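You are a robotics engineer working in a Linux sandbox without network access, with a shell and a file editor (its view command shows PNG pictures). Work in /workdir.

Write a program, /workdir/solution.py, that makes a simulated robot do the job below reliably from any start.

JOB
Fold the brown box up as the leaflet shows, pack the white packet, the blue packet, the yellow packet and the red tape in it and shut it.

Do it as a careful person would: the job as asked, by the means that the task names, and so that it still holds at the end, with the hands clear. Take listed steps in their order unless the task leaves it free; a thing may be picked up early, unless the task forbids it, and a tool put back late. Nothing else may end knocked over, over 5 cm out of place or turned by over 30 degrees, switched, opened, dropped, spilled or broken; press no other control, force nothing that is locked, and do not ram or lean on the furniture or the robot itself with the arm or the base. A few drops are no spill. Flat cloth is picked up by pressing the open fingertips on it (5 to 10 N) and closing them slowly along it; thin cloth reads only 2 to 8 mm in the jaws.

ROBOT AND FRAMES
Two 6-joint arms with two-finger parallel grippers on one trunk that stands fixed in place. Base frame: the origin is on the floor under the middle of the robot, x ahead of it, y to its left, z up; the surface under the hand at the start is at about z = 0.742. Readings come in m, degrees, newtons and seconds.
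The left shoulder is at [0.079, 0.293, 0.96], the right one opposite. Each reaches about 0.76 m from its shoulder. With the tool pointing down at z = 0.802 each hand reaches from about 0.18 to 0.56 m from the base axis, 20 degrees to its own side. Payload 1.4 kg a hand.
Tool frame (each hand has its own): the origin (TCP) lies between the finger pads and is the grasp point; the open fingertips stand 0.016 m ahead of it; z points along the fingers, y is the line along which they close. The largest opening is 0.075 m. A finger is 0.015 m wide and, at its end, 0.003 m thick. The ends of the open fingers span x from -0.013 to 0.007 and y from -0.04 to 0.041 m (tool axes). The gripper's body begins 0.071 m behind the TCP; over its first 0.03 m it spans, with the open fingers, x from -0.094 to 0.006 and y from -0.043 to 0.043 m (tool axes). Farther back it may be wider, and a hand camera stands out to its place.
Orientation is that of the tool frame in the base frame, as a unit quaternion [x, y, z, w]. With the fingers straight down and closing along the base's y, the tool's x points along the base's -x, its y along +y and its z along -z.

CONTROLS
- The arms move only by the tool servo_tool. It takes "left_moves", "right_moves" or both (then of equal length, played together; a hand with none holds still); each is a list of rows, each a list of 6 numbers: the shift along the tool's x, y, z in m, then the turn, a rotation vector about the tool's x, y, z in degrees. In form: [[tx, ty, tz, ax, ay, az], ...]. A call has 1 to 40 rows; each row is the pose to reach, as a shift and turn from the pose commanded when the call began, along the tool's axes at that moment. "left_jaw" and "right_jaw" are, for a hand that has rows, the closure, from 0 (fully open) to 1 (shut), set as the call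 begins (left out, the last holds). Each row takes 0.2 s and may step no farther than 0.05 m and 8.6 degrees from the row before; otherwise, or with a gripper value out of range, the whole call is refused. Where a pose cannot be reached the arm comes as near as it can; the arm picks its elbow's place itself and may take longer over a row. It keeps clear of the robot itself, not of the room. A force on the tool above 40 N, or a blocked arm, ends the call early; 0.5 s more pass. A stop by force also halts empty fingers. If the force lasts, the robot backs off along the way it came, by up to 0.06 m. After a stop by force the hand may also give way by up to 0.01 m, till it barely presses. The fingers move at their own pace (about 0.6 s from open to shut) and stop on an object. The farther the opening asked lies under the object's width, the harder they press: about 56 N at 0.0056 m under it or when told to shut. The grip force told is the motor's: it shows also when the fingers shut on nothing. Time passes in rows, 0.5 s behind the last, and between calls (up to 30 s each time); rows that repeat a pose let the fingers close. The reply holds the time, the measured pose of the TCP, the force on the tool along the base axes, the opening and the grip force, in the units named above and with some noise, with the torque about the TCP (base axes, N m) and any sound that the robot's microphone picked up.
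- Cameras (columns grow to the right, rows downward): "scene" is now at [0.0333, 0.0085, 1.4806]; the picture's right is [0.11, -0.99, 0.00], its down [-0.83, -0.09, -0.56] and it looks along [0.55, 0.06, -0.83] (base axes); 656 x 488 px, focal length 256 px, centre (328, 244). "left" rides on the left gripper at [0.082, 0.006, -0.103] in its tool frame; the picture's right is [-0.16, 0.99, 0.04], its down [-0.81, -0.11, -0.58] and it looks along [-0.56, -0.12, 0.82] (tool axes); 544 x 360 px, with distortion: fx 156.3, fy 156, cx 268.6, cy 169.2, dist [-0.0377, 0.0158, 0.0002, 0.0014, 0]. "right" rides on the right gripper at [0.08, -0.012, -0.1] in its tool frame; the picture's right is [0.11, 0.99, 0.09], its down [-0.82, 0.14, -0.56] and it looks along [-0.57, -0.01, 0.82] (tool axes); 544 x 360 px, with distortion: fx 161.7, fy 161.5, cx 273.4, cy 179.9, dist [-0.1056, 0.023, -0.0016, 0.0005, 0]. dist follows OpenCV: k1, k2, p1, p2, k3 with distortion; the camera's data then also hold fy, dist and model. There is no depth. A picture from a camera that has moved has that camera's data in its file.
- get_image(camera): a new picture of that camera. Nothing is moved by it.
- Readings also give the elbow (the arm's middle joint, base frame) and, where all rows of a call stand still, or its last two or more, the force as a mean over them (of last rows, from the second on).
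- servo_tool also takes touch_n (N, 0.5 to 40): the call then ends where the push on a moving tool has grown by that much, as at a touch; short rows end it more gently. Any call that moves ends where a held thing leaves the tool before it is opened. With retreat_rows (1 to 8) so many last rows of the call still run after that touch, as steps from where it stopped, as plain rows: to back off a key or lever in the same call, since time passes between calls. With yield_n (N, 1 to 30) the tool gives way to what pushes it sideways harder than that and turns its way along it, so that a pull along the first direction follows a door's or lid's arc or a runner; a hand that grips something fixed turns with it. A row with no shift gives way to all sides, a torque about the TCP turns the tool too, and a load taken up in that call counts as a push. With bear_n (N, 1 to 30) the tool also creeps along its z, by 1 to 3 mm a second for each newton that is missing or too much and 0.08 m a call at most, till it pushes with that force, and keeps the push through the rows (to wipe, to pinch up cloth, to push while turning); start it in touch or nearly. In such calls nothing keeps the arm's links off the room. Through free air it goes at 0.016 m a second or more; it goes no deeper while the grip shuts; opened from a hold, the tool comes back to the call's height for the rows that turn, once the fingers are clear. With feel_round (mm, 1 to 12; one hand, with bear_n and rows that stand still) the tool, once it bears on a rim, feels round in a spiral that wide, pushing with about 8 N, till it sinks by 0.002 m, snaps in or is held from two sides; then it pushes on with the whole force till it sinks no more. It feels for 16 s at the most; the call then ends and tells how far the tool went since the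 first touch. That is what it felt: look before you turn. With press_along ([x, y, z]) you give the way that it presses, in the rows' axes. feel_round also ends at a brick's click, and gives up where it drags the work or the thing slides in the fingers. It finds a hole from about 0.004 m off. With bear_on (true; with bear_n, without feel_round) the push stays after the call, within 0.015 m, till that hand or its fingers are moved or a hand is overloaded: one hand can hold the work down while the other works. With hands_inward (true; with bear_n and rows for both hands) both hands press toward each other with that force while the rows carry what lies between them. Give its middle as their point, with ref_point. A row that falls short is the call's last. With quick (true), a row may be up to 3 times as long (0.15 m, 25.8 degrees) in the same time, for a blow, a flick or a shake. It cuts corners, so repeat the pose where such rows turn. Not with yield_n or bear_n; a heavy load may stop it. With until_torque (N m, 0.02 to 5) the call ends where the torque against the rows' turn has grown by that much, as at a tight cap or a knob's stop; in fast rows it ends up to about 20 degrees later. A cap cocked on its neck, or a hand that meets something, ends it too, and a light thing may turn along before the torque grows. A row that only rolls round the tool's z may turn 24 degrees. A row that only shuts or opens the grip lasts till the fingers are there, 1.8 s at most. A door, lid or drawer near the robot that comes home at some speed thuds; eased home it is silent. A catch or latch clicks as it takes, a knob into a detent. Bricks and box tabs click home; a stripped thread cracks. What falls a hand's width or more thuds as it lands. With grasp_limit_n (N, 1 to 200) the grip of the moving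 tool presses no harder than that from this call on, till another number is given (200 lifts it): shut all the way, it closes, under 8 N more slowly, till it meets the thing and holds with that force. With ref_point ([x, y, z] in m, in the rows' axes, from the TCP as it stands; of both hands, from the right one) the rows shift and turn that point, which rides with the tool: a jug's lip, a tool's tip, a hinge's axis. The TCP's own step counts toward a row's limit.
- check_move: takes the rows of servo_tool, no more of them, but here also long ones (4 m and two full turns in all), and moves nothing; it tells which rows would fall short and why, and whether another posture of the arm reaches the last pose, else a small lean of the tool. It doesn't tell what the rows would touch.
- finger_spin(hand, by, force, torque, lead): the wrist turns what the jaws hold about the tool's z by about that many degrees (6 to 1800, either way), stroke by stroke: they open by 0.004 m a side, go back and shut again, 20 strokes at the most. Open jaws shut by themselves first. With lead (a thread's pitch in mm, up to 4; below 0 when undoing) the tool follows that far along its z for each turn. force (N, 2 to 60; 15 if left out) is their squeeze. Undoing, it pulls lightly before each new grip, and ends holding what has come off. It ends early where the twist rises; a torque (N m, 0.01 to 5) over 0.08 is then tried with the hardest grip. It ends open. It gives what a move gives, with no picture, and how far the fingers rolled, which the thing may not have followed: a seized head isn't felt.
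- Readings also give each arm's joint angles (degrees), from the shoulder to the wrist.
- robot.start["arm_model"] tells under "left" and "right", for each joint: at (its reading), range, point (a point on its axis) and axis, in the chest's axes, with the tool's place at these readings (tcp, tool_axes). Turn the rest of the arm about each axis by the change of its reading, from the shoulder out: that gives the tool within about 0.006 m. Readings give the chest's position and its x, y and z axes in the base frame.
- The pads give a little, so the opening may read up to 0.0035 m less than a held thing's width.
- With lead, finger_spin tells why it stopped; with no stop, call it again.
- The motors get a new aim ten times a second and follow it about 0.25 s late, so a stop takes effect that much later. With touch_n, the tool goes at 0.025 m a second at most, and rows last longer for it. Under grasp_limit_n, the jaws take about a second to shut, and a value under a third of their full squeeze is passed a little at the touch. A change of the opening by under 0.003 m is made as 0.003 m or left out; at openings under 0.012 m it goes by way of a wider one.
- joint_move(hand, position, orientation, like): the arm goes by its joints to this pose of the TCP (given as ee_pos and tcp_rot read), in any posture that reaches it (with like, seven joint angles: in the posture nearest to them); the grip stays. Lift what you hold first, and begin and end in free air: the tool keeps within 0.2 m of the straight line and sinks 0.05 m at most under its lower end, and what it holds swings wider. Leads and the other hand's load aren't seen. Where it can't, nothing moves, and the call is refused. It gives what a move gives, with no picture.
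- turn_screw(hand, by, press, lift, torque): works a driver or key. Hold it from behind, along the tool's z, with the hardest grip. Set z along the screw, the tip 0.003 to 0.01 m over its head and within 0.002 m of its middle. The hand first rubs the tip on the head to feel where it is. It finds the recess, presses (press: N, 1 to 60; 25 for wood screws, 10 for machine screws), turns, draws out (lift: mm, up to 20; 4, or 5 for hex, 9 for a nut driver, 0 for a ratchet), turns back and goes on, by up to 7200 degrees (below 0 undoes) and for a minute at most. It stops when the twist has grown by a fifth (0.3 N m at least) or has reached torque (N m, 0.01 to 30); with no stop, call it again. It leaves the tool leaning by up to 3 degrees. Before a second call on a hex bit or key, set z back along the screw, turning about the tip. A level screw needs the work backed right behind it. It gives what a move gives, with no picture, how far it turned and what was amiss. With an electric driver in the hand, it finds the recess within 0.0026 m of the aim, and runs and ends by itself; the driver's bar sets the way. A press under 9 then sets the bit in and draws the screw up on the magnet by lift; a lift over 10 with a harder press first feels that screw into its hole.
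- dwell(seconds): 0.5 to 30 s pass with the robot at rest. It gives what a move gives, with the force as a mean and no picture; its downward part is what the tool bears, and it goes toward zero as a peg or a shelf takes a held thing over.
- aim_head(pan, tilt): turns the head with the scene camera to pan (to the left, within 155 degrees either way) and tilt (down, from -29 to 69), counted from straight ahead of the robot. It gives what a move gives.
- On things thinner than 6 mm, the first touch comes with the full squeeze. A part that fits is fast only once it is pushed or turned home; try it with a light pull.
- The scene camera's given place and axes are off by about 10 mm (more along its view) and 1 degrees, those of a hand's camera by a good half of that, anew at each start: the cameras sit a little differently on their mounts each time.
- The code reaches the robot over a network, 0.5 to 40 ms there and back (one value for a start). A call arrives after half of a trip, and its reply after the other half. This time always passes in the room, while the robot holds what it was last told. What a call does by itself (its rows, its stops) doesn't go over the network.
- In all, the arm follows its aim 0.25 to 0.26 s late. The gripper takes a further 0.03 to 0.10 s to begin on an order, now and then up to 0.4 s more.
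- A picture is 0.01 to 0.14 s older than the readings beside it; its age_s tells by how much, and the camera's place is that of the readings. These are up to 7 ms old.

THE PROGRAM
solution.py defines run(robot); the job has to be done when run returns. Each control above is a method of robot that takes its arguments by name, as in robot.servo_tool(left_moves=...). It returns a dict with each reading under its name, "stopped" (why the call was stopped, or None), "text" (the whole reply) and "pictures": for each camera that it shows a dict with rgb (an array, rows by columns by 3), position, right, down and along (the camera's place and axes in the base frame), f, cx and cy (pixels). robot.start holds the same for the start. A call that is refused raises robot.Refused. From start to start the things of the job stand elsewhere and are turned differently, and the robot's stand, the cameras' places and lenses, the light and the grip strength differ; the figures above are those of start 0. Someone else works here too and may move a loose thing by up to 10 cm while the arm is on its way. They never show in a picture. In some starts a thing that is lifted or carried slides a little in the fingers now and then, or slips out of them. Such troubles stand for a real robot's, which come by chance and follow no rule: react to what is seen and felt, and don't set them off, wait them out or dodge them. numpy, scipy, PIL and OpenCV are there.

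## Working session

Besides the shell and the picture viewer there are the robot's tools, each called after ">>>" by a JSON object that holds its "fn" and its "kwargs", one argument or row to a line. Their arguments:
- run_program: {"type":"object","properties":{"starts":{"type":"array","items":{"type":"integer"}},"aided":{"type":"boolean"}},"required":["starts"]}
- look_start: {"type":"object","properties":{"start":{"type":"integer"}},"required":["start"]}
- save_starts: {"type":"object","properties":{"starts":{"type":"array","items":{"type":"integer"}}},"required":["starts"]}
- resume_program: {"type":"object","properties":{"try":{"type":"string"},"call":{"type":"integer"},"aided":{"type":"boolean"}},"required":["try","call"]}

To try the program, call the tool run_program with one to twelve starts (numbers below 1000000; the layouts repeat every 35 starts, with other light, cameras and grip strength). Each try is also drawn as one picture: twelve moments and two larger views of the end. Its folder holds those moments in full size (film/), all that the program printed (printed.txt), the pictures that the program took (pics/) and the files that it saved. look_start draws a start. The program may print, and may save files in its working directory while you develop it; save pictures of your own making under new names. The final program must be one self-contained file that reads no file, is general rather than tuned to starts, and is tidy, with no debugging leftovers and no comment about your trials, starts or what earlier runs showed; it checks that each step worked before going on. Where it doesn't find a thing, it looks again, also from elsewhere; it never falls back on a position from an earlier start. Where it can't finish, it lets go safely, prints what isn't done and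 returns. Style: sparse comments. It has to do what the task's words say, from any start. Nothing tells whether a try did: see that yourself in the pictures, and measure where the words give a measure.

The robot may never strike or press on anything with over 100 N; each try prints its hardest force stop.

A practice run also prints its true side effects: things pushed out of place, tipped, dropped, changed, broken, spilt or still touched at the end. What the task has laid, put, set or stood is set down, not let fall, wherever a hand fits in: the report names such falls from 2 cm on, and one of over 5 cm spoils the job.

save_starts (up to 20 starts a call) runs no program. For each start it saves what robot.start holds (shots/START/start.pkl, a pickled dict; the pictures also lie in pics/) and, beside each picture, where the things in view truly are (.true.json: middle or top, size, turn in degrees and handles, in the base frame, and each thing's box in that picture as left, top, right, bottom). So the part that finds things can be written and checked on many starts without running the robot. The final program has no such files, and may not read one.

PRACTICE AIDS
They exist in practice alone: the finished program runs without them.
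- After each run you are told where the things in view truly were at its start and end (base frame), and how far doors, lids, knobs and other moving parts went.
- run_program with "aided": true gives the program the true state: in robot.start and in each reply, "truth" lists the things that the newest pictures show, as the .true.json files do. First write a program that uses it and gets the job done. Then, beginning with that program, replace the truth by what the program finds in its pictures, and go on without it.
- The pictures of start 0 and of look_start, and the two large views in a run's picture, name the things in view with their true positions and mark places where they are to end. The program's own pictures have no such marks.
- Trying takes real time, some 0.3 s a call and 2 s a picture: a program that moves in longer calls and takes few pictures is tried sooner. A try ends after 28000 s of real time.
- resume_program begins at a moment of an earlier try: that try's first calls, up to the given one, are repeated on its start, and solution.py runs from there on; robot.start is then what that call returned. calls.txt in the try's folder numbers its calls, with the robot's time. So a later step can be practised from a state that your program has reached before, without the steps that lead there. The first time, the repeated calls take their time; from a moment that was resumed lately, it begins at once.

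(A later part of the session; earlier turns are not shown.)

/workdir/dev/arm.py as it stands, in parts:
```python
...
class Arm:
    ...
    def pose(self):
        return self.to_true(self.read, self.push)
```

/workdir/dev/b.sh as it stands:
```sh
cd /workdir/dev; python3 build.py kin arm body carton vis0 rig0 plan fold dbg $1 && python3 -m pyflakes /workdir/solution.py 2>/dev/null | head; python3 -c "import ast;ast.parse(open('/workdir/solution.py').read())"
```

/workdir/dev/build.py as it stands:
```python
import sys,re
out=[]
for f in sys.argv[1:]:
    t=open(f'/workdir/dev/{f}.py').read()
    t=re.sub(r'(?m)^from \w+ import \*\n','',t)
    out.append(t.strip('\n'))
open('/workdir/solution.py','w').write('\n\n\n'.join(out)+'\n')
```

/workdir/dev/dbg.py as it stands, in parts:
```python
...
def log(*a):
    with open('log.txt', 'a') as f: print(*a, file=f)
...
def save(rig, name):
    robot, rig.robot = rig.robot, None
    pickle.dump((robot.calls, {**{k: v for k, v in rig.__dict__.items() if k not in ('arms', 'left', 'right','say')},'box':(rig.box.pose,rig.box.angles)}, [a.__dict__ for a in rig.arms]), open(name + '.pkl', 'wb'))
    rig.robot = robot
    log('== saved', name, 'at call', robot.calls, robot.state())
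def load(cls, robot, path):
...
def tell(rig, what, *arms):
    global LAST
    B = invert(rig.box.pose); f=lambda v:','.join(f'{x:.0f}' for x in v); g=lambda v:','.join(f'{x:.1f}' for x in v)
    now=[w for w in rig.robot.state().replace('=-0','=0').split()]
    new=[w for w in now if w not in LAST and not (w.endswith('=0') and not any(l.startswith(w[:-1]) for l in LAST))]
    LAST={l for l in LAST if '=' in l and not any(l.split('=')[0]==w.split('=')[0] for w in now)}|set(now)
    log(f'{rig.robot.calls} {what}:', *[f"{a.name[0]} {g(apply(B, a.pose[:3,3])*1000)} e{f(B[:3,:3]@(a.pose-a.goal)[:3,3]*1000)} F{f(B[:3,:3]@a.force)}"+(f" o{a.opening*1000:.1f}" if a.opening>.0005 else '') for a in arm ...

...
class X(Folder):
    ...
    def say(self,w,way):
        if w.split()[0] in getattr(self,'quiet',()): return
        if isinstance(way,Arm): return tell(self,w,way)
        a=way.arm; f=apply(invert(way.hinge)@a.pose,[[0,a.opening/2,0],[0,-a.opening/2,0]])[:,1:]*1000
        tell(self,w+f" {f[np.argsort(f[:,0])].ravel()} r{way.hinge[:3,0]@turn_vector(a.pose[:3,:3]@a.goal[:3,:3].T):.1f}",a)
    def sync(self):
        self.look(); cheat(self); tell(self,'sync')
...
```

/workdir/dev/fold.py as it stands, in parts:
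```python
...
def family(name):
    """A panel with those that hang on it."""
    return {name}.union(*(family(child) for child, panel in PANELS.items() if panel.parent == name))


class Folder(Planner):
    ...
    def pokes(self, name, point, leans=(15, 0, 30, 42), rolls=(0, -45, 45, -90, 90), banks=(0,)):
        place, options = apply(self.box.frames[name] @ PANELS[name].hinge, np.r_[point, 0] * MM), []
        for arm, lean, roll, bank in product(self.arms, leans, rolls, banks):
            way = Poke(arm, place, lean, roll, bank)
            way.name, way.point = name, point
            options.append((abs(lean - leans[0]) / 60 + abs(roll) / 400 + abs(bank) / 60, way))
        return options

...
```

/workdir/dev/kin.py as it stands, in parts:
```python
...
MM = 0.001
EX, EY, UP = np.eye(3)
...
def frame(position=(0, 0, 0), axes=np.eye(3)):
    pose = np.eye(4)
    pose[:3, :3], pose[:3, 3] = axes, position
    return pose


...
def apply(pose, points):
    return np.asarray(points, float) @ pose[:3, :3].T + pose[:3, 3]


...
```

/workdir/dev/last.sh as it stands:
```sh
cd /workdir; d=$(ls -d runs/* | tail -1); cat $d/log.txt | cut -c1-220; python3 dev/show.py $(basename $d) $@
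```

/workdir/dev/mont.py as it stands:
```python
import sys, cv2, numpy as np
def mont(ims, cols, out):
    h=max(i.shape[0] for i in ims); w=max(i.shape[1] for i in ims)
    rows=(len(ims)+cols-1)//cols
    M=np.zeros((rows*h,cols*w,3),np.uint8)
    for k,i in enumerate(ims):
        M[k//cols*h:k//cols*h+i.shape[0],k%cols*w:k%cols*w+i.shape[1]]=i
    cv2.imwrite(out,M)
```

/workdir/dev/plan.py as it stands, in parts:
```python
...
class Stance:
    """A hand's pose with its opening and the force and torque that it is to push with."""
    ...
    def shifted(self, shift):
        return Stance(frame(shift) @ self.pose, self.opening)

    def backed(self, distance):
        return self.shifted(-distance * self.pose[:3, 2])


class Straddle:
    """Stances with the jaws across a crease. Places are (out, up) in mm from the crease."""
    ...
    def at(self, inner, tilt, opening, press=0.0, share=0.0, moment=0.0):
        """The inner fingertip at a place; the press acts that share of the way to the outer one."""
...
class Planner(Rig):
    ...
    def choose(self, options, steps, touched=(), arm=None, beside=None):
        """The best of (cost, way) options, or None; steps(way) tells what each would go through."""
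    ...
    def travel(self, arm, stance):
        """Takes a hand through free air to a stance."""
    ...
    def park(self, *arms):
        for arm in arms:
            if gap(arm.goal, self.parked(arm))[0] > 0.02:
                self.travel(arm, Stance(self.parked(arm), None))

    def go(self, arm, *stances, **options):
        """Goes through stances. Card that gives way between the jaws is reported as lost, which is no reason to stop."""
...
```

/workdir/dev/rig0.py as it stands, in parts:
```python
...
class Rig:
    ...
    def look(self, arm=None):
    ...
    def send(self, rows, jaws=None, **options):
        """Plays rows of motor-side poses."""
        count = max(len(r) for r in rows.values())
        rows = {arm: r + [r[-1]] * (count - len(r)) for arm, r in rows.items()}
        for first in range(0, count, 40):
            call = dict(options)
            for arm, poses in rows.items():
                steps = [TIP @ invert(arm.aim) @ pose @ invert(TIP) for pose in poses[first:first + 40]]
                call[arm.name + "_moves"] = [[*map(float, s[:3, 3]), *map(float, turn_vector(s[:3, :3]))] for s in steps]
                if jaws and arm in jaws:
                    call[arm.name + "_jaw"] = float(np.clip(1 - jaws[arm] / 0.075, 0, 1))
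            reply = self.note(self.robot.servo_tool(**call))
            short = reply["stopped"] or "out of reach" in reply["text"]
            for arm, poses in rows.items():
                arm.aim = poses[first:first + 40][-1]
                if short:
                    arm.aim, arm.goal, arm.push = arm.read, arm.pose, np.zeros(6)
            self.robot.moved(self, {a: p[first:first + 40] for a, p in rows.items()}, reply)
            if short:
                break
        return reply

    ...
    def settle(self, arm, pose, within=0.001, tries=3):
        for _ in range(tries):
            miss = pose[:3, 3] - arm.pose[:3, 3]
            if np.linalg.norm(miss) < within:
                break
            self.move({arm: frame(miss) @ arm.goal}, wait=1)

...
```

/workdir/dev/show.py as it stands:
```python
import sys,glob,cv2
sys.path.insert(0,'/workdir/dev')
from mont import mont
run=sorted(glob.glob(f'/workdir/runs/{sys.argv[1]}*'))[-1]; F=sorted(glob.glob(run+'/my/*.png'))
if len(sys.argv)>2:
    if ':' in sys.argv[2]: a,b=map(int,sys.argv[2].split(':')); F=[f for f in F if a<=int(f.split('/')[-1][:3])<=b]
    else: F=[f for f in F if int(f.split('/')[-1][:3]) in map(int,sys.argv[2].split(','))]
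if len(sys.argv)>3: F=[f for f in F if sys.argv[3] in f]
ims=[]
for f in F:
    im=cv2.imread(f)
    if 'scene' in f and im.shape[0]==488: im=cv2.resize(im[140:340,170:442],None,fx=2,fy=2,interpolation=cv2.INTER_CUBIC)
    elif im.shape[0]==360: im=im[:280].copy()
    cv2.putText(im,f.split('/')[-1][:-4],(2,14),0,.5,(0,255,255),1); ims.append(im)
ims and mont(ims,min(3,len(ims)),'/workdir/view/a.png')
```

View /workdir/view/a.png

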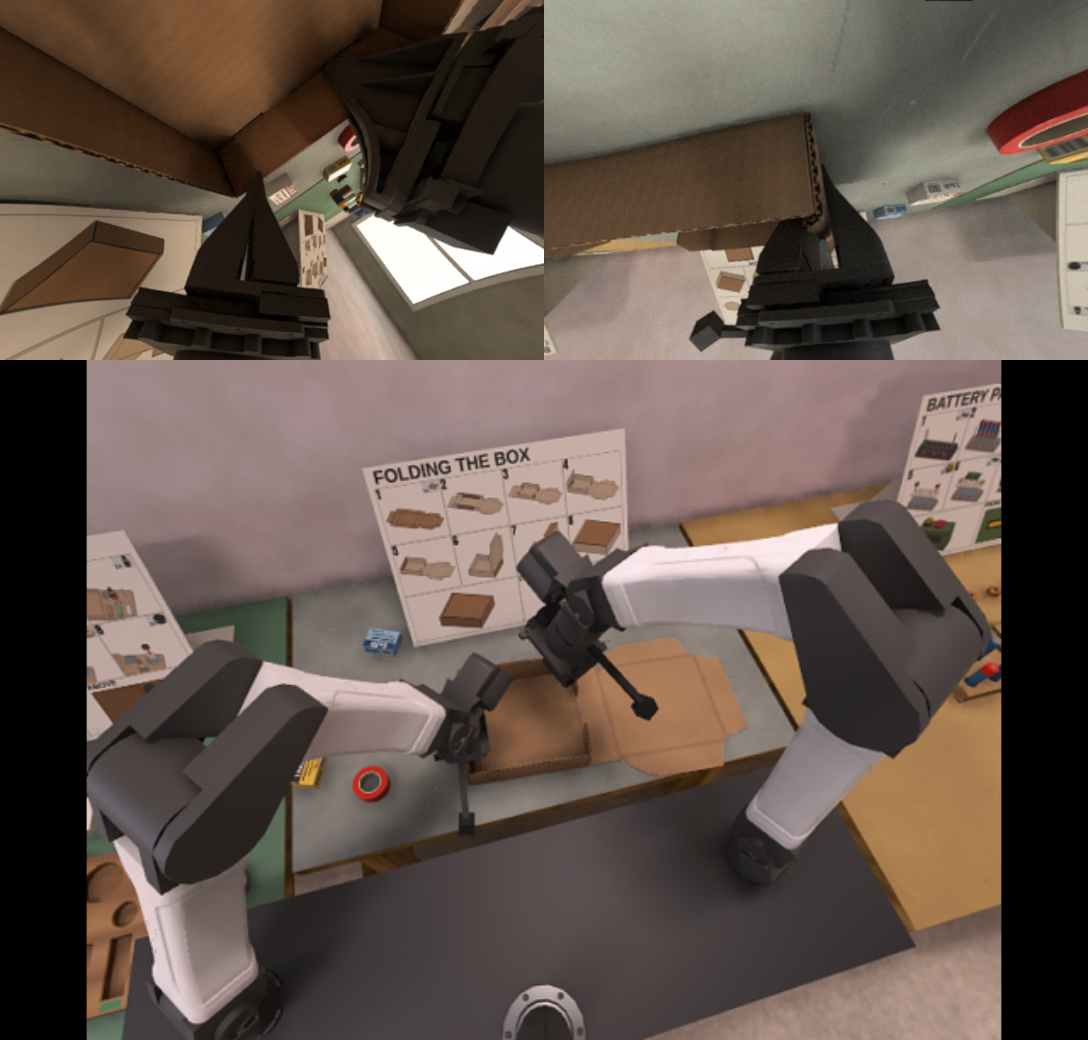

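```bash
cd /workdir; ls runs/050_start24/my runs/038_start21/my runs/049_start21/my runs/048_start21/my runs/046_start21/my; python3 dev/show.py 050_start24 0:40 left
```

```text
runs/038_start21/my:
253_scene.png
267_left.png
272_scene.png
286_right.png
291_scene.png
304_right.png
309_scene.png
322_right.png
328_scene.png
343_right.png
349_scene.png
363_left.png
369_scene.png
382_left.png
388_scene.png

runs/046_start21/my:
429_right.png
431_right.png
433_right.png
435_right.png
437_right.png
439_right.png
441_right.png
443_right.png
445_right.png
447_right.png
449_right.png
451_right.png
453_right.png
455_right.png
457_right.png
459_right.png
461_right.png
463_right.png
465_right.png
468_right.png
470_scene.png

runs/048_start21/my:
468_right.png
469_left.png

runs/049_start21/my:
455_right.png
457_scene.png

runs/050_start24/my:
004_scene.png
006_left.png
008_left.png
010_left.png
012_left.png
014_left.png
016_left.png
018_left.png
021_right.png
023_right.png
025_right.png
027_right.png
029_right.png
031_right.png
033_right.png
047_left.png
052_scene.png
061_left.png
066_scene.png
078_left.png
083_scene.png
094_left.png
099_scene.png
```

View /workdir/view/a.png

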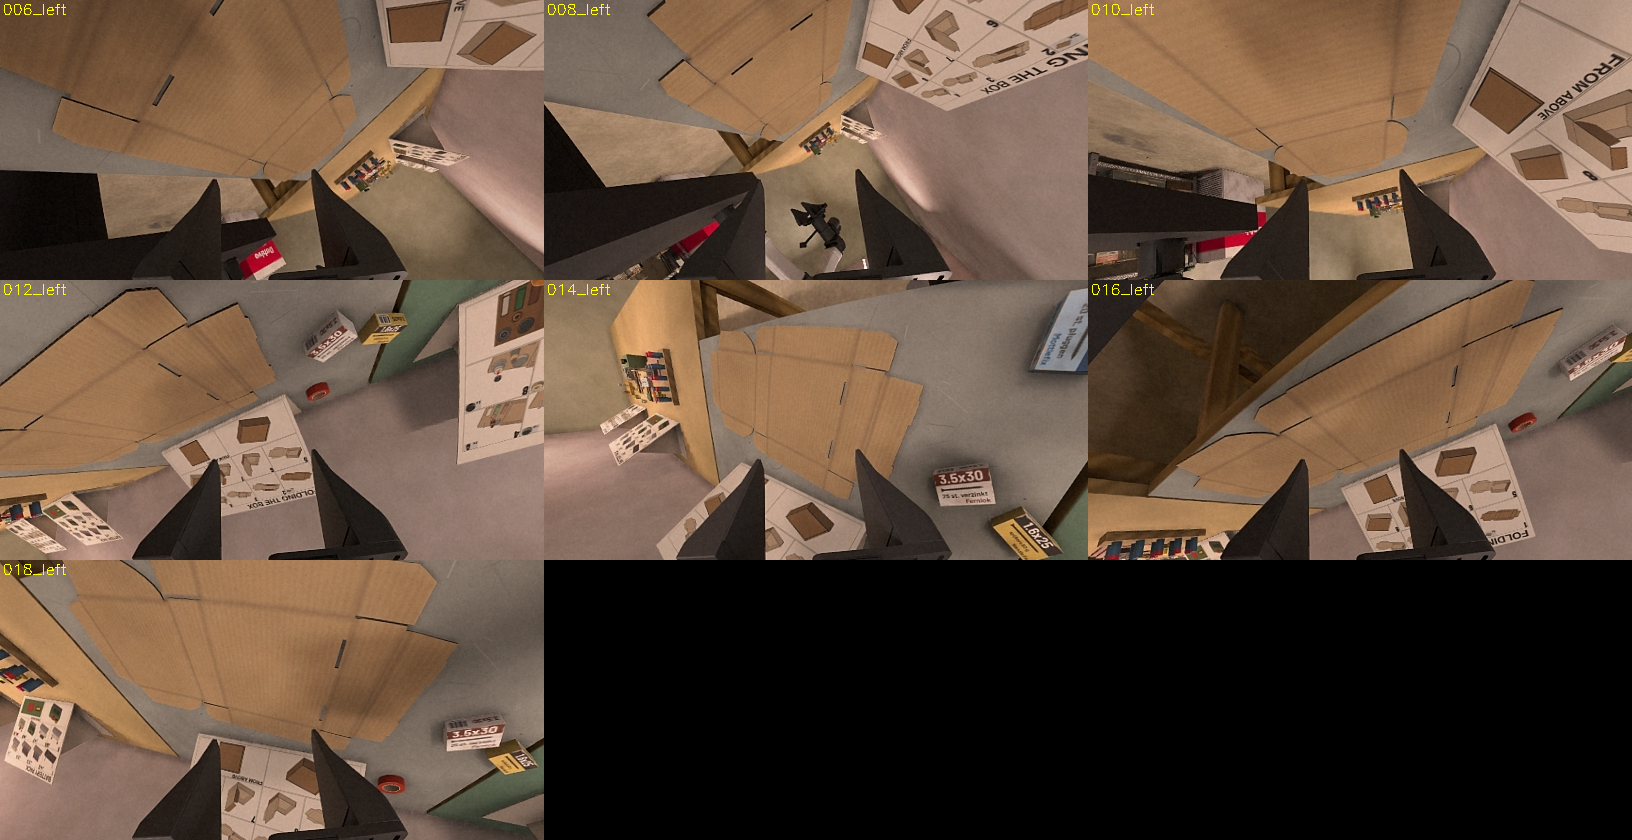

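```bash
cd /workdir; cat > dev/x3.py <<'E'
from dbg import *
def run(robot):
    rig = self = load(X, robot, '047_start21/d'); rig.quiet=()
    def steps(way):
        s=Stance(frame(apply(self.box.pose,[way.x*MM,-.092,.057]),way.axes),0,np.r_[-25*UP,0,0,0])
        return [(s.shifted(.03*UP),self.box),(s,self.box)]
    opts=[]
    for x in (-70,-60):
        for c,w in self.pokes('floor',(x,-91),leans=(15,0,30),rolls=(-90,90,-60,60,-110,110),banks=(35,20,45)):
            w.x=x; across=self.box.pose[:3,1]; opts.append((c+5*(1-abs(w.axes[:,0]@across))+5*abs(w.axes[2,0]),w))
    way=self.choose(opts,steps,family('front wall')|{'left front ear','left side'},self.right,[Stance(self.left.goal,.009)])
    s=steps(way)[1][0]; log(self.box.pose[:3,:3].T@way.axes*100)
    self.travel(self.right,s.shifted(.03*UP)); self.go(self.right,s.shifted(.004*UP)); self.settle(self.right,self.right.goal)
    way=Straddle(self.left,*self.way)
    def press(f,w=5): self.go(self.right,Stance(s.pose,0,s.push*f/25),wait=w); tell(self,'ridge %d'%f,self.right)
    def jaw(o,w=3): self.go(self.left, way.at((1.5-o, 12), 0, o), wait=w); self.say('jaw', way)
    press(3); jaw(13); press(8); press(14); press(20); press(26); press(32); press(36,30); self.look(self.right); jaw(9); jaw(13); jaw(9)
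    press(3); jaw(13); jaw(17)
    self.go(self.right,s.shifted(.03*UP)); tell(self,'up',self.right)
    jaw(24); jaw(30,30)
    self.look(self.right); self.look(self.left); save(rig,'e')
E
bash dev/b.sh x3
```

```text
(no output)
```

>>> {"fn": "resume_program", "kwargs": {
  "try": "047_start21",
  "call": 447,
  "aided": true
}}

```text
start 21: the program ran to its end; ended at 794 s after 13 calls; force stops 0; side effects: kit box front is still touched; kit box roll is still touched; kit box inner is still touched; picture: runs/052_start21/film.png
truly, at the start (base frame, m): brown box middle [0.386, -0.063, 0.75], turned 173.0 degrees; white packet middle [0.472, 0.172, 0.759], turned 78.0 degrees; brown box inside top [0.386, -0.065, 0.751], turned 173.0 degrees; blue packet middle [0.594, 0.135, 0.759], turned 65.0 degrees; yellow packet middle [0.4, 0.222, 0.758], turned -19.0 degrees; red tape middle [0.324, 0.18, 0.758], turned 21.0 degrees; brown box right side middle [0.27, -0.05, 0.75], turned to 0.0 degrees (shut 90.0, open 0.0); brown box right back ear middle [0.256, -0.171, 0.75], turned to 0.0 degrees (shut 90.0, open 0.0); brown box inner wall middle [0.407, 0.115, 0.75], turned to 0.0 degrees (shut 90.0, open 0.0); brown box wall top middle [0.404, 0.087, 0.75], turned to -0.0 degrees (shut 90.0, open 0.0); brown box right front ear middle [0.284, 0.072, 0.75], turned to -0.0 degrees (shut 90.0, open 0.0); brown box back wall middle [0.373, -0.185, 0.75], turned to -0.0 degrees (shut 90.0, open 0.0); brown box front wall middle [0.4, 0.058, 0.75], turned to -0.0 degrees (shut 90.0, open 0.0); small buffing wheel middle [0.301, 0.381, 0.755], turned -74.0 degrees; knurled nut middle [0.372, 0.382, 0.756], turned 108.0 degrees; large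 buffing wheel middle [0.226, 0.389, 0.755], turned -97.0 degrees
truly, at the end (base frame, m): brown box middle [0.367, -0.075, 0.75], turned 175.0 degrees; white packet middle [0.472, 0.172, 0.759], turned 78.0 degrees; brown box inside top [0.367, -0.076, 0.751], turned 175.0 degrees; blue packet middle [0.594, 0.135, 0.759], turned 65.0 degrees; yellow packet middle [0.374, 0.273, 0.758], turned -19.0 degrees; red tape middle [0.324, 0.18, 0.758], turned 21.0 degrees; brown box right front ear middle [0.313, 0.024, 0.776], turned to 89.8 degrees (shut 90.0, open 0.0); brown box front wall middle [0.376, 0.022, 0.776], turned to 90.3 degrees (shut 90.0, open 0.0); brown box inner wall middle [0.375, 0.014, 0.778], turned to 108.9 degrees (shut 90.0, open 0.0); brown box left front ear middle [0.438, 0.013, 0.776], turned to 89.8 degrees (shut 90.0, open 0.0); brown box wall top middle [0.375, 0.018, 0.802], turned to 69.0 degrees (shut 90.0, open 0.0); brown box left side middle [0.459, -0.082, 0.776], turned to 88.3 degrees (shut 90.0, open 0.0); brown box right side middle [0.275, -0.067, 0.776], turned to 88.3 degrees (shut 90.0, open 0.0); brown box left back ear middle [0.423, -0.176, 0.776], turned to 83.2 degrees (shut 90.0, open 0.0); brown box right back ear middle [0.296, -0.164, 0.776], turned to 85.1 degrees (shut 90.0, open 0.0); brown box back wall middle [0.357, -0.196, 0.75], turned to -0.0 degrees (shut 90.0, open 0.0)
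truly, parts that move: brown box right side turns from 90 (shut) to 0 (open) degrees: 0 at the start, 0 to 88.3 on the way, 88.3 at the end; brown box right back ear turns from 90 (shut) to 0 (open) degrees: 0 at the start, 0 to 85.1 on the way, 85.1 at the end; brown box inner wall turns from 90 (shut) to 0 (open) degrees: 0 at the start, 0 to 121.1 on the way, 108.9 at the end; brown box wall top turns from 90 (shut) to 0 (open) degrees: -0 at the start, -0 to 69 on the way, 69 at the end; brown box right front ear turns from 90 (shut) to 0 (open) degrees: -0 at the start, -0 to 90 on the way, 89.8 at the end; brown box back wall turns from 90 (shut) to 0 (open) degrees: -0 at the start, -0 to 0.1 on the way, -0 at the end; brown box front wall turns from 90 (shut) to 0 (open) degrees: -0 at the start, -0 to 90.5 on the way, 90.3 at the end; brown box left back ear turns from 90 (shut) to 0 (open) degrees: 83.2 at the start, 83.2 to 83.2 on the way, 83.2 at the end
```

```bash
cd /workdir; bash dev/last.sh
```

```text
  choose {'arm': 2} 2.07 ('right', [('lean', 0), ('roll', 60), ('bank', 20), ('x', -70)])
[[-19.7  95.2  23.5]
 [ 93.5  25.4 -24.8]
 [-29.6  17.1 -94. ]]
  travel lacks -0.09429980612004574 2
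  resync [-0.  -2.  -7.4  2.4  1.5  0. ]
453 ridge 3: r -69.1,-91.3,56.4 e1,1,-1 F-1,-1,3 | box367,-75,750/175/0 LBe=83 Ls=88 RBe=85 RFe=90 Rs=88 fw=90 in=121 top=58
454 jaw [-5.8  8.9  5.6  9.1] r1.0: l 33.1,-93.5,9.0 e3,-5,-7 F-1,0,-2 o11.4 | box367,-75,751/175/0 in=119 top=57
455 ridge 8: r -69.8,-91.6,56.6 e0,0,-0 F-1,-0,8 | top=58
456 ridge 14: r -70.2,-91.5,56.2 e-0,0,-1 F1,0,12 | box367,-75,750/175/0 in=118 top=59
457 ridge 20: r -69.8,-92.0,55.5 e0,0,-2 F-0,2,17 | in=109 top=69
458 ridge 26: r -69.6,-91.5,55.3 e0,1,-2 F-1,1,25 |
459 ridge 32: r -68.0,-91.2,52.1 e2,1,-5 F0,-0,29 |
  # 460 servo_tool  ['right hand out of reach, approached as far as the arm can: row 1 (row 1: the arm would meet the other arm; short by 0.004 m and 0.0 degrees)']
```

```bash
cd /workdir; python3 - <<'E'
import re
t=open('dev/x3.py').read()
t=t.replace("press(26); press(32); press(36,30); self.look(self.right); jaw(9); jaw(13); jaw(9)","press(26,30); r=self.robot.dwell(seconds=1); log(r.keys(), r['text']); self.look(self.right); jaw(17); jaw(22); jaw(13); jaw(9); jaw(13); jaw(9)")
open('dev/x3.py','w').write(t)
E
bash dev/b.sh x3
```

```text
(no output)
```

>>> {"fn": "resume_program", "kwargs": {
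  "try": "047_start21",
  "call": 447,
  "aided": true
}}

```text
start 21: the program ran to its end; ended at 822 s after 29 calls; force stops 0; side effects: kit box front is still touched; kit box inner is still touched; picture: runs/053_start21/film.png
truly, at the start (base frame, m): brown box middle [0.386, -0.063, 0.75], turned 173.0 degrees; white packet middle [0.472, 0.172, 0.759], turned 78.0 degrees; brown box inside top [0.386, -0.065, 0.751], turned 173.0 degrees; blue packet middle [0.594, 0.135, 0.759], turned 65.0 degrees; yellow packet middle [0.4, 0.222, 0.758], turned -19.0 degrees; red tape middle [0.324, 0.18, 0.758], turned 21.0 degrees; brown box right side middle [0.27, -0.05, 0.75], turned to 0.0 degrees (shut 90.0, open 0.0); brown box right back ear middle [0.256, -0.171, 0.75], turned to 0.0 degrees (shut 90.0, open 0.0); brown box inner wall middle [0.407, 0.115, 0.75], turned to 0.0 degrees (shut 90.0, open 0.0); brown box wall top middle [0.404, 0.087, 0.75], turned to -0.0 degrees (shut 90.0, open 0.0); brown box right front ear middle [0.284, 0.072, 0.75], turned to -0.0 degrees (shut 90.0, open 0.0); brown box back wall middle [0.373, -0.185, 0.75], turned to -0.0 degrees (shut 90.0, open 0.0); brown box front wall middle [0.4, 0.058, 0.75], turned to -0.0 degrees (shut 90.0, open 0.0); small buffing wheel middle [0.301, 0.381, 0.755], turned -74.0 degrees; knurled nut middle [0.372, 0.382, 0.756], turned 108.0 degrees; large buffing wheel middle [0.226, 0.389, 0.755], turned -97.0 degrees
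truly, at the end (base frame, m): brown box middle [0.368, -0.08, 0.75], turned 174.0 degrees; white packet middle [0.472, 0.172, 0.759], turned 78.0 degrees; brown box inside top [0.368, -0.082, 0.751], turned 174.0 degrees; blue packet middle [0.594, 0.135, 0.759], turned 65.0 degrees; yellow packet middle [0.374, 0.273, 0.758], turned -19.0 degrees; red tape middle [0.324, 0.18, 0.758], turned 21.0 degrees; brown box right front ear middle [0.315, 0.019, 0.776], turned to 89.4 degrees (shut 90.0, open 0.0); brown box inner wall middle [0.376, 0.0, 0.783], turned to 98.4 degrees (shut 90.0, open 0.0); brown box front wall middle [0.378, 0.017, 0.776], turned to 88.0 degrees (shut 90.0, open 0.0); brown box wall top middle [0.377, 0.015, 0.803], turned to 55.9 degrees (shut 90.0, open 0.0); brown box right side middle [0.276, -0.072, 0.776], turned to 88.2 degrees (shut 90.0, open 0.0); brown box left front ear middle [0.44, 0.006, 0.776], turned to 89.4 degrees (shut 90.0, open 0.0); brown box left side middle [0.46, -0.089, 0.776], turned to 88.5 degrees (shut 90.0, open 0.0); brown box right back ear middle [0.295, -0.17, 0.776], turned to 85.0 degrees (shut 90.0, open 0.0); brown box left back ear middle [0.422, -0.183, 0.776], turned to 83.1 degrees (shut 90.0, open 0.0); brown box back wall middle [0.356, -0.202, 0.75], turned to -0.0 degrees (shut 90.0, open 0.0)
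truly, parts that move: brown box right side turns from 90 (shut) to 0 (open) degrees: 0 at the start, 0 to 88.5 on the way, 88.2 at the end; brown box right back ear turns from 90 (shut) to 0 (open) degrees: 0 at the start, 0 to 85.1 on the way, 85 at the end; brown box inner wall turns from 90 (shut) to 0 (open) degrees: 0 at the start, 0 to 121.1 on the way, 98.4 at the end; brown box wall top turns from 90 (shut) to 0 (open) degrees: -0 at the start, -0 to 72.2 on the way, 55.9 at the end; brown box right front ear turns from 90 (shut) to 0 (open) degrees: -0 at the start, -0 to 90 on the way, 89.4 at the end; brown box back wall turns from 90 (shut) to 0 (open) degrees: -0 at the start, -0 to 0.2 on the way, -0 at the end; brown box front wall turns from 90 (shut) to 0 (open) degrees: -0 at the start, -0 to 90.5 on the way, 88 at the end; brown box left back ear turns from 90 (shut) to 0 (open) degrees: 83.2 at the start, 83.1 to 83.2 on the way, 83.1 at the end
```

```bash
cd /workdir; bash dev/last.sh
```

```text
  choose {'arm': 2} 2.07 ('right', [('lean', 0), ('roll', 60), ('bank', 20), ('x', -70)])
[[-19.7  95.2  23.5]
 [ 93.5  25.4 -24.8]
 [-29.6  17.1 -94. ]]
  travel lacks -0.09429980612004574 2
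  resync [  0.   -0.6 -10.    3.9   1.5  -0.2]
454 ridge 3: r -69.1,-92.9,56.9 e1,-1,-0 F-2,-1,4 | box367,-75,750/175/0 LBe=83 Ls=88 RBe=85 RFe=90 Rs=88 fw=90 in=121 top=58
455 jaw [-6.2  9.1  5.2  9.2] r0.6: l 32.7,-93.0,9.1 e3,-5,-7 F0,-0,-4 o11.4 | box368,-75,751/175/0 in=119
456 ridge 8: r -69.9,-93.1,57.3 e0,-1,0 F1,1,7 | box368,-75,750/175/0
457 ridge 14: r -70.3,-93.1,57.0 e-0,-1,-0 F2,1,12 | in=118 top=60
458 ridge 20: r -70.7,-92.9,56.3 e-1,-1,-1 F-1,1,20 | in=109 top=69
459 ridge 26: r -71.1,-93.1,56.3 e-1,-1,-1 F1,1,24 |
dict_keys(['stopped', 'text', 'time_s', 'left_ee_pos', 'left_tcp_rot', 'left_wrist_force', 'left_mean force', 'left_ft_torque', 'left_opening', 'left_grip_force', 'left_joint angles', 'left_elbow', 'right_ee_pos', 'right
left_ee_pos: [0.3396, 0.026, 0.77]
left_tcp_rot: [0.038, 0.968, 0.021, 0.246]
left_wrist_force: [0.0, 0.4, -1.3]
left_mean force: [0.07, 0.18, -1.87]
left_ft_torque: [-0.03, -0.03, 0.04]
left_opening: 0.0112
left_grip_force: 1.3
left_joint angles: [49.7, 33.0, 0.0, 114.6, 14.1, 112.3, 41.5]
left_elbow: [0.1659, 0.1751, 1.1821]
right_ee_pos: [0.4492, 0.0195, 0.8172]
right_tcp_rot: [0.743, -0.642, -0.171, -0.078]
right_wrist_force: [-0.4, -1.3, 24.0]
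right_mean force: [-0.73, -0.52, 23.63]
right_ft_torque: [0.04, 0.22, -0.01]
right_opening: 0.0
right_grip_force: 38.0
right_joint angles: [36.6, 62.0, 0.0, 46.9, 66.4, 68.7, -60.9]
right_elbow: [0.2631, -0.1489, 1.084]
chest position: [-0.0002, -0.0, 0.9601]
chest axes: [[1.0, 0.0, 0.0003], [0.0, 1.0, 0.0], [-0.0003, 0.0, 1.0]]
head pan, tilt: [-15.0, 60.0]
462 jaw [-11.4  11.5   5.8  11.8] r0.8: l 32.1,-90.7,11.7 e2,-4,-4 F-0,-1,-0 o17.2 | LFe=90 in=108
463 jaw [-16.8  12.8   5.6  13.2] r1.1: l 33.1,-87.9,13.0 e3,-4,-3 F1,-1,0 o22.4 |
464 jaw [-8.  13.2  5.3 13.4] r0.8: l 31.8,-92.1,13.3 e2,-4,-2 F-1,1,-1 o13.3 | box369,-77,750/177/0 top=70
465 jaw [-6.1 13.3  4.3 13.4] r0.5: l 31.6,-92.6,13.4 e2,-2,-2 F-0,-1,0 o10.4 | box370,-77,750/177/0 in=109 top=69
466 jaw [-10.   14.8   3.5  14.8] r0.3: l 31.8,-90.2,14.8 e2,-2,-1 F0,-1,-0 o13.5 |
  # 467 servo_tool stopped in row 4 (left hand): the held thing left the tool; the commanded p []
468 jaw [-5.8 14.8  2.8 14.8] r-0.1: l 31.3,-92.0,14.8 e1,-2,-1 F-0,-0,0 o8.6 | box369,-78,750/176/0 in=108 top=72
469 ridge 3: r -75.7,-109.2,133.3 e-6,-17,76 F-1,1,-1 | box369,-78,750/175/0
470 jaw [-10.1  15.4   2.6  15.4] r-0.1: l 31.5,-89.7,15.4 e1,-1,-0 F1,-1,0 o12.7 | box368,-78,750/175/0 in=111 top=63
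471 jaw [-15.4  15.2   1.5  15.2] r-0.0: l 29.9,-86.5,15.2 e-0,0,-1 F-1,0,0 o16.9 | box369,-80,750/175/0 fw=89 in=108 top=61
472 up: r -86.0,-116.8,179.3 e-16,-25,92 F0,0,-0 |
473 jaw [-22.   15.6   2.2  15.6] r0.0: l 30.0,-83.5,15.6 e-0,-1,-0 F-0,-1,0 o24.2 | box368,-80,750/174/0 in=103 top=58
474 jaw [-28.6  16.6   1.8  16.4] r-0.3: l 29.6,-80.1,16.5 e-1,-0,1 F0,-1,0 o30.4 | LFe=89 RFe=89 fw=88 in=98 top=56
== saved e at call 476 box368,-80,750/174/0 LBe=83 LFe=89 Ls=88 RBe=85 RFe=89 Rs=88 bw=-0 fw=88 in=98 top=56
```

```bash
cd /workdir; python3 - <<'E'
import re
t=open('dev/x3.py').read()
a=t.index("    press(3); jaw(13); press(8)"); b=t.index("    press(3); jaw(13); jaw(17)")
t=t[:a]+"""    def squeeze(n): self.go(self.left, way.at((-8.7, 12), 0, 10.2), jaws={self.left:0}, grasp_limit_n=n, wait=6); self.say('squeeze %d'%n, way)
    press(3); jaw(13); squeeze(8); press(14); press(20); press(24); press(28,20); squeeze(14); squeeze(25); squeeze(8)
"""+t[b:]
t=t.replace("jaw(o,w=3): self.go(self.left, way.at((1.5-o, 12), 0, o), wait=w)","jaw(o,w=3): self.go(self.left, way.at((1.5-o, 12), 0, o), wait=w,grasp_limit_n=200)")
open('dev/x3.py','w').write(t)
t=open('dev/rig0.py').read()
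t=t.replace("""                arm.aim = poses[first:first + 40][-1]
                if short:
                    arm.aim, arm.goal, arm.push = arm.read, arm.pose, np.zeros(6)
""","""                arm.aim = poses[first:first + 40][-1]
            for arm in self.arms if reply["stopped"] else rows if short else ():
                arm.aim, arm.goal, arm.push = arm.read, arm.pose, np.zeros(6)
""")
open('dev/rig0.py','w').write(t)
E
sed -i 's/\[:75\]/[:175]/' dev/dbg.py
bash dev/b.sh x3
```

```text
(no output)
```

>>> {"fn": "resume_program", "kwargs": {
  "try": "047_start21",
  "call": 447,
  "aided": true
}}

```text
start 21: the program ran to its end; ended at 817 s after 24 calls; force stops 0; side effects: none; picture: runs/054_start21/film.png
truly, at the start (base frame, m): brown box middle [0.386, -0.063, 0.75], turned 173.0 degrees; white packet middle [0.472, 0.172, 0.759], turned 78.0 degrees; brown box inside top [0.386, -0.065, 0.751], turned 173.0 degrees; blue packet middle [0.594, 0.135, 0.759], turned 65.0 degrees; yellow packet middle [0.4, 0.222, 0.758], turned -19.0 degrees; red tape middle [0.324, 0.18, 0.758], turned 21.0 degrees; brown box right side middle [0.27, -0.05, 0.75], turned to 0.0 degrees (shut 90.0, open 0.0); brown box right back ear middle [0.256, -0.171, 0.75], turned to 0.0 degrees (shut 90.0, open 0.0); brown box inner wall middle [0.407, 0.115, 0.75], turned to 0.0 degrees (shut 90.0, open 0.0); brown box wall top middle [0.404, 0.087, 0.75], turned to -0.0 degrees (shut 90.0, open 0.0); brown box right front ear middle [0.284, 0.072, 0.75], turned to -0.0 degrees (shut 90.0, open 0.0); brown box back wall middle [0.373, -0.185, 0.75], turned to -0.0 degrees (shut 90.0, open 0.0); brown box front wall middle [0.4, 0.058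, 0.75], turned to -0.0 degrees (shut 90.0, open 0.0); small buffing wheel middle [0.301, 0.381, 0.755], turned -74.0 degrees; knurled nut middle [0.372, 0.382, 0.756], turned 108.0 degrees; large buffing wheel middle [0.226, 0.389, 0.755], turned -97.0 degrees
truly, at the end (base frame, m): brown box middle [0.369, -0.079, 0.75], turned 176.0 degrees; white packet middle [0.472, 0.172, 0.759], turned 78.0 degrees; brown box inside top [0.369, -0.081, 0.751], turned 176.0 degrees; blue packet middle [0.594, 0.135, 0.759], turned 65.0 degrees; yellow packet middle [0.374, 0.273, 0.758], turned -19.0 degrees; red tape middle [0.324, 0.18, 0.758], turned 21.0 degrees; brown box right front ear middle [0.313, 0.019, 0.776], turned to 89.6 degrees (shut 90.0, open 0.0); brown box inner wall middle [0.375, 0.011, 0.778], turned to 105.5 degrees (shut 90.0, open 0.0); brown box front wall middle [0.375, 0.018, 0.776], turned to 89.7 degrees (shut 90.0, open 0.0); brown box wall top middle [0.375, 0.014, 0.802], turned to 73.3 degrees (shut 90.0, open 0.0); brown box left front ear middle [0.438, 0.01, 0.776], turned to 89.6 degrees (shut 90.0, open 0.0); brown box right side middle [0.277, -0.073, 0.776], turned to 88.6 degrees (shut 90.0, open 0.0); brown box left side middle [0.461, -0.085, 0.776], turned to 88.8 degrees (shut 90.0, open 0.0); brown box right back ear middle [0.299, -0.17, 0.776], turned to 85.1 degrees (shut 90.0, open 0.0); brown box left back ear middle [0.426, -0.18, 0.776], turned to 83.2 degrees (shut 90.0, open 0.0); brown box back wall middle [0.361, -0.201, 0.75], turned to -0.0 degrees (shut 90.0, open 0.0)
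truly, parts that move: brown box right side turns from 90 (shut) to 0 (open) degrees: 0 at the start, 0 to 88.8 on the way, 88.6 at the end; brown box right back ear turns from 90 (shut) to 0 (open) degrees: 0 at the start, 0 to 85.1 on the way, 85.1 at the end; brown box inner wall turns from 90 (shut) to 0 (open) degrees: 0 at the start, 0 to 121.1 on the way, 105.5 at the end; brown box wall top turns from 90 (shut) to 0 (open) degrees: -0 at the start, -0 to 78.8 on the way, 73.3 at the end; brown box right front ear turns from 90 (shut) to 0 (open) degrees: -0 at the start, -0 to 90 on the way, 89.6 at the end; brown box back wall turns from 90 (shut) to 0 (open) degrees: -0 at the start, -0 to 0.3 on the way, -0 at the end; brown box front wall turns from 90 (shut) to 0 (open) degrees: -0 at the start, -0 to 90.5 on the way, 89.7 at the end; brown box left back ear turns from 90 (shut) to 0 (open) degrees: 83.2 at the start, 83.2 to 83.2 on the way, 83.2 at the end
```

```bash
cd /workdir; bash dev/last.sh
```

```text
  choose {'arm': 2} 2.07 ('right', [('lean', 0), ('roll', 60), ('bank', 20), ('x', -70)])
[[-19.7  95.2  23.5]
 [ 93.5  25.4 -24.8]
 [-29.6  17.1 -94. ]]
  travel lacks -0.09429980612004574 2
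  resync [-0.  -1.3 -8.5  3.1  1.6  0.2]
454 ridge 3: r -68.4,-91.4,56.3 e2,1,-1 F-2,-0,4 | box367,-74,750/175/0 LBe=83 Ls=88 RBe=85 RFe=90 Rs=88 fw=90 in=121 top=58
455 jaw [-6.4  9.8  5.   9.9] r0.6: l 32.5,-92.8,9.9 e2,-4,-6 F0,-1,-3 o11.4 | box368,-75,751/176/1 in=120 top=57
456 squeeze 8 [-4.2 10.2  4.9 10.3] r0.5: l 32.1,-93.9,10.2 e2,-4,-6 F-0,0,-0 o9.1 | top=59
457 ridge 14: r -69.2,-92.2,56.6 e1,-0,-0 F-2,-1,15 | in=119 top=60
458 ridge 20: r -69.6,-92.7,56.8 e0,-1,-0 F1,1,18 | top=61
459 ridge 24: r -69.5,-93.2,56.7 e0,-1,-0 F1,2,21 | in=118
460 ridge 28: r -68.6,-91.9,55.5 e1,0,-1 F-1,1,26 | in=116 top=63
461 squeeze 14 [-4.1 10.2  5.  10.3] r0.5: l 32.1,-94.0,10.2 e2,-4,-6 F-1,0,-0 o9.1 | top=64
462 squeeze 25 [-3.8 10.2  5.  10.3] r0.5: l 32.1,-94.1,10.2 e2,-4,-6 F-2,1,1 o8.8 | in=115
463 squeeze 8 [-4.1 10.2  5.3 10.3] r0.5: l 32.1,-94.1,10.2 e2,-4,-6 F-1,-0,-1 o9.4 | Ls=89 Rs=89 in=103 top=77
464 ridge 3: r -68.4,-90.7,54.8 e2,1,-2 F1,1,2 | in=102 top=79
465 jaw [-8.  11.7  5.3 11.8] r0.6: l 32.3,-92.2,11.8 e2,-4,-4 F1,-0,-1 o13.3 | box369,-76,750/176/0 in=103 top=76
466 jaw [-12.4  12.9   5.   13.2] r0.9: l 32.2,-89.8,13.0 e2,-3,-3 F1,-0,-0 o17.4 |
467 up: r -68.2,-91.0,86.5 e2,1,-0 F4,4,-1 | in=104 top=75
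468 jaw [-21.9  15.4   2.3  15.6] r0.4: l 31.1,-83.7,15.5 e1,-1,-0 F1,-1,0 o24.2 | box369,-79,750/176/0 in=105 top=74
469 jaw [-28.4  15.3   2.   15.6] r0.4: l 30.8,-80.2,15.5 e1,-0,-0 F0,-1,0 o30.4 | in=106 top=73
== saved e at call 471 box369,-79,750/176/0 LBe=83 LFe=90 Ls=89 RBe=85 RFe=90 Rs=89 bw=-0 fw=90 in=106 top=73
```

```bash
cd /workdir
cat > dev/x3.py <<'E'
from dbg import *
def run(robot):
    rig = self = load(X, robot, '054_start21/e'); rig.quiet=()
    self.go(self.left,Stance(self.left.goal,.03).backed(.08)); self.sync()
    self.park(self.left); self.sync()
    def steps(way):
        s=Stance(frame(apply(self.box.pose,[way.x*MM,-.092,.055]),way.axes),0,np.r_[-25*UP,0,0,0])
        return [(s.shifted(.03*UP),self.box),(s,self.box)]
    opts=[]
    for x in (0,):
        for c,w in self.pokes('floor',(x,-91),leans=(15,0,30),rolls=(-90,90,-60,60,-110,110,-30,30),banks=(0,)):
            w.x=x; across=self.box.pose[:3,1]; opts.append((c+5*(1-abs(w.axes[:,0]@across))+5*abs(w.axes[2,0]),w))
    way=self.choose(opts,steps,family('front wall')|{'left front ear','left side'},self.right)
    s=steps(way)[1][0]; log(self.box.pose[:3,:3].T@way.axes*100)
    self.travel(self.right,s.shifted(.03*UP)); self.go(self.right,s.shifted(.004*UP)); self.settle(self.right,self.right.goal)
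    def press(f,w=5): self.go(self.right,Stance(s.pose,0,s.push*f/25),wait=w); tell(self,'ridge %d'%f,self.right)
    for f in (3,8,12,16,20,24,28,32): press(f)
    press(32,35); press(3)
    self.go(self.right,s.shifted(.03*UP)); tell(self,'up',self.right)
    for k in range(4): self.robot.dwell(seconds=30); tell(self,'wait')
    self.look(self.right); self.sync(); save(rig,'e')
E
bash dev/b.sh x3
```

```text
(no output)
```

>>> {"fn": "resume_program", "kwargs": {
  "try": "054_start21",
  "call": 471,
  "aided": true
}}

```text
start 21: the program ran to its end; ended at 821 s after 3 calls; force stops 0; side effects: none; picture: runs/055_start21/film.png
truly, at the start (base frame, m): brown box middle [0.386, -0.063, 0.75], turned 173.0 degrees; white packet middle [0.472, 0.172, 0.759], turned 78.0 degrees; brown box inside top [0.386, -0.065, 0.751], turned 173.0 degrees; blue packet middle [0.594, 0.135, 0.759], turned 65.0 degrees; yellow packet middle [0.4, 0.222, 0.758], turned -19.0 degrees; red tape middle [0.324, 0.18, 0.758], turned 21.0 degrees; brown box right side middle [0.27, -0.05, 0.75], turned to 0.0 degrees (shut 90.0, open 0.0); brown box right back ear middle [0.256, -0.171, 0.75], turned to 0.0 degrees (shut 90.0, open 0.0); brown box inner wall middle [0.407, 0.115, 0.75], turned to 0.0 degrees (shut 90.0, open 0.0); brown box wall top middle [0.404, 0.087, 0.75], turned to -0.0 degrees (shut 90.0, open 0.0); brown box right front ear middle [0.284, 0.072, 0.75], turned to -0.0 degrees (shut 90.0, open 0.0); brown box back wall middle [0.373, -0.185, 0.75], turned to -0.0 degrees (shut 90.0, open 0.0); brown box front wall middle [0.4, 0.058, 0.75], turned to -0.0 degrees (shut 90.0, open 0.0); small buffing wheel middle [0.301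, 0.381, 0.755], turned -74.0 degrees; knurled nut middle [0.372, 0.382, 0.756], turned 108.0 degrees; large buffing wheel middle [0.226, 0.389, 0.755], turned -97.0 degrees
truly, at the end (base frame, m): brown box middle [0.368, -0.08, 0.75], turned 176.0 degrees; white packet middle [0.472, 0.172, 0.759], turned 78.0 degrees; brown box inside top [0.368, -0.081, 0.751], turned 176.0 degrees; blue packet middle [0.594, 0.135, 0.759], turned 65.0 degrees; yellow packet middle [0.374, 0.273, 0.758], turned -19.0 degrees; red tape middle [0.324, 0.18, 0.758], turned 21.0 degrees; brown box left front ear middle [0.437, 0.01, 0.776], turned to 89.6 degrees (shut 90.0, open 0.0); brown box wall top middle [0.374, 0.014, 0.802], turned to 73.3 degrees (shut 90.0, open 0.0); brown box right front ear middle [0.312, 0.018, 0.776], turned to 89.6 degrees (shut 90.0, open 0.0); brown box inner wall middle [0.374, 0.01, 0.778], turned to 105.6 degrees (shut 90.0, open 0.0); brown box front wall middle [0.374, 0.017, 0.776], turned to 89.7 degrees (shut 90.0, open 0.0); brown box left side middle [0.46, -0.085, 0.776], turned to 88.8 degrees (shut 90.0, open 0.0); brown box right side middle [0.276, -0.074, 0.776], turned to 88.6 degrees (shut 90.0, open 0.0); brown box left back ear middle [0.425, -0.18, 0.776], turned to 83.2 degrees (shut 90.0, open 0.0); brown box right back ear middle [0.298, -0.171, 0.776], turned to 85.1 degrees (shut 90.0, open 0.0); brown box back wall middle [0.36, -0.202, 0.75], turned to -0.0 degrees (shut 90.0, open 0.0)
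truly, parts that move: brown box right side turns from 90 (shut) to 0 (open) degrees: 0 at the start, 0 to 88.8 on the way, 88.6 at the end; brown box right back ear turns from 90 (shut) to 0 (open) degrees: 0 at the start, 0 to 85.1 on the way, 85.1 at the end; brown box inner wall turns from 90 (shut) to 0 (open) degrees: 0 at the start, 0 to 121.1 on the way, 105.6 at the end; brown box wall top turns from 90 (shut) to 0 (open) degrees: -0 at the start, -0 to 78.8 on the way, 73.3 at the end; brown box right front ear turns from 90 (shut) to 0 (open) degrees: -0 at the start, -0 to 90 on the way, 89.6 at the end; brown box back wall turns from 90 (shut) to 0 (open) degrees: -0 at the start, -0 to 0.3 on the way, -0 at the end; brown box front wall turns from 90 (shut) to 0 (open) degrees: -0 at the start, -0 to 90.5 on the way, 89.7 at the end; brown box left back ear turns from 90 (shut) to 0 (open) degrees: 83.2 at the start, 83.2 to 83.2 on the way, 83.2 at the end
```

```bash
cd /workdir; bash dev/last.sh
```

```text
473 sync: | box368,-80,750/176/0 LBe=83 Ls=89 RBe=85 RFe=90 Rs=89 fw=90 in=106 top=73
  travel lacks -0.284258551156263 4
  # 474 servo_tool  ['left hand out of reach, approached as far as the arm can: row 3 (row 3: the arm would meet the other arm; short by 0.01 m and 1.0 degrees)', 'the left forearm leant on something, up to 8 N']
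```

```bash
cd /workdir; sed -i 's/    self.go(self.left,Stance(self.left.goal,.03).backed(.08)); self.sync()/    self.go(self.right,Stance(self.right.goal).shifted([-.02,-.12,.03])); self.park(self.right); self.go(self.left,Stance(self.left.goal,.03).backed(.08)); self.sync()/' dev/x3.py; bash dev/b.sh x3
```

```text
(no output)
```

>>> {"fn": "resume_program", "kwargs": {
  "try": "054_start21",
  "call": 471,
  "aided": true
}}

```text
start 21: the program ran to its end; ended at 990 s after 28 calls; force stops 0; side effects: none; picture: runs/056_start21/film.png
truly, at the start (base frame, m): brown box middle [0.386, -0.063, 0.75], turned 173.0 degrees; white packet middle [0.472, 0.172, 0.759], turned 78.0 degrees; brown box inside top [0.386, -0.065, 0.751], turned 173.0 degrees; blue packet middle [0.594, 0.135, 0.759], turned 65.0 degrees; yellow packet middle [0.4, 0.222, 0.758], turned -19.0 degrees; red tape middle [0.324, 0.18, 0.758], turned 21.0 degrees; brown box right side middle [0.27, -0.05, 0.75], turned to 0.0 degrees (shut 90.0, open 0.0); brown box right back ear middle [0.256, -0.171, 0.75], turned to 0.0 degrees (shut 90.0, open 0.0); brown box inner wall middle [0.407, 0.115, 0.75], turned to 0.0 degrees (shut 90.0, open 0.0); brown box wall top middle [0.404, 0.087, 0.75], turned to -0.0 degrees (shut 90.0, open 0.0); brown box right front ear middle [0.284, 0.072, 0.75], turned to -0.0 degrees (shut 90.0, open 0.0); brown box back wall middle [0.373, -0.185, 0.75], turned to -0.0 degrees (shut 90.0, open 0.0); brown box front wall middle [0.4, 0.058, 0.75], turned to -0.0 degrees (shut 90.0, open 0.0); small buffing wheel middle [0.301, 0.381, 0.755], turned -74.0 degrees; knurled nut middle [0.372, 0.382, 0.756], turned 108.0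 degrees; large buffing wheel middle [0.226, 0.389, 0.755], turned -97.0 degrees
truly, at the end (base frame, m): brown box middle [0.368, -0.08, 0.75], turned 176.0 degrees; white packet middle [0.472, 0.172, 0.759], turned 78.0 degrees; brown box inside top [0.368, -0.081, 0.751], turned 176.0 degrees; blue packet middle [0.594, 0.135, 0.759], turned 65.0 degrees; yellow packet middle [0.374, 0.273, 0.758], turned -19.0 degrees; red tape middle [0.324, 0.18, 0.758], turned 21.0 degrees; brown box wall top middle [0.375, 0.014, 0.801], turned to 88.6 degrees (shut 90.0, open 0.0); brown box inner wall middle [0.374, 0.01, 0.776], turned to 90.6 degrees (shut 90.0, open 0.0); brown box front wall middle [0.375, 0.017, 0.776], turned to 89.4 degrees (shut 90.0, open 0.0); brown box right front ear middle [0.312, 0.018, 0.776], turned to 89.6 degrees (shut 90.0, open 0.0); brown box right side middle [0.277, -0.073, 0.776], turned to 89.3 degrees (shut 90.0, open 0.0); brown box left side middle [0.46, -0.086, 0.776], turned to 89.3 degrees (shut 90.0, open 0.0); brown box right back ear middle [0.299, -0.171, 0.776], turned to 85.1 degrees (shut 90.0, open 0.0); brown box left back ear middle [0.425, -0.18, 0.776], turned to 83.2 degrees (shut 90.0, open 0.0); brown box back wall middle [0.36, -0.202, 0.75], turned to -0.0 degrees (shut 90.0, open 0.0); polishing case middle [0.211, 0.621, 0.785], turned -91.0 degrees
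truly, parts that move: brown box right side turns from 90 (shut) to 0 (open) degrees: 0 at the start, 0 to 89.3 on the way, 89.3 at the end; brown box right back ear turns from 90 (shut) to 0 (open) degrees: 0 at the start, 0 to 85.1 on the way, 85.1 at the end; brown box inner wall turns from 90 (shut) to 0 (open) degrees: 0 at the start, 0 to 105.8 on the way, 90.6 at the end; brown box wall top turns from 90 (shut) to 0 (open) degrees: -0 at the start, -0 to 90 on the way, 88.6 at the end; brown box right front ear turns from 90 (shut) to 0 (open) degrees: -0 at the start, -0 to 90.3 on the way, 89.6 at the end; brown box back wall turns from 90 (shut) to 0 (open) degrees: -0 at the start, -0 to -0 on the way, -0 at the end; brown box front wall turns from 90 (shut) to 0 (open) degrees: -0 at the start, -0 to 90.5 on the way, 89.4 at the end; brown box left front ear turns from 90 (shut) to 0 (open) degrees: 89.6 at the start, 89.6 to 90.3 on the way, 89.6 at the end
```

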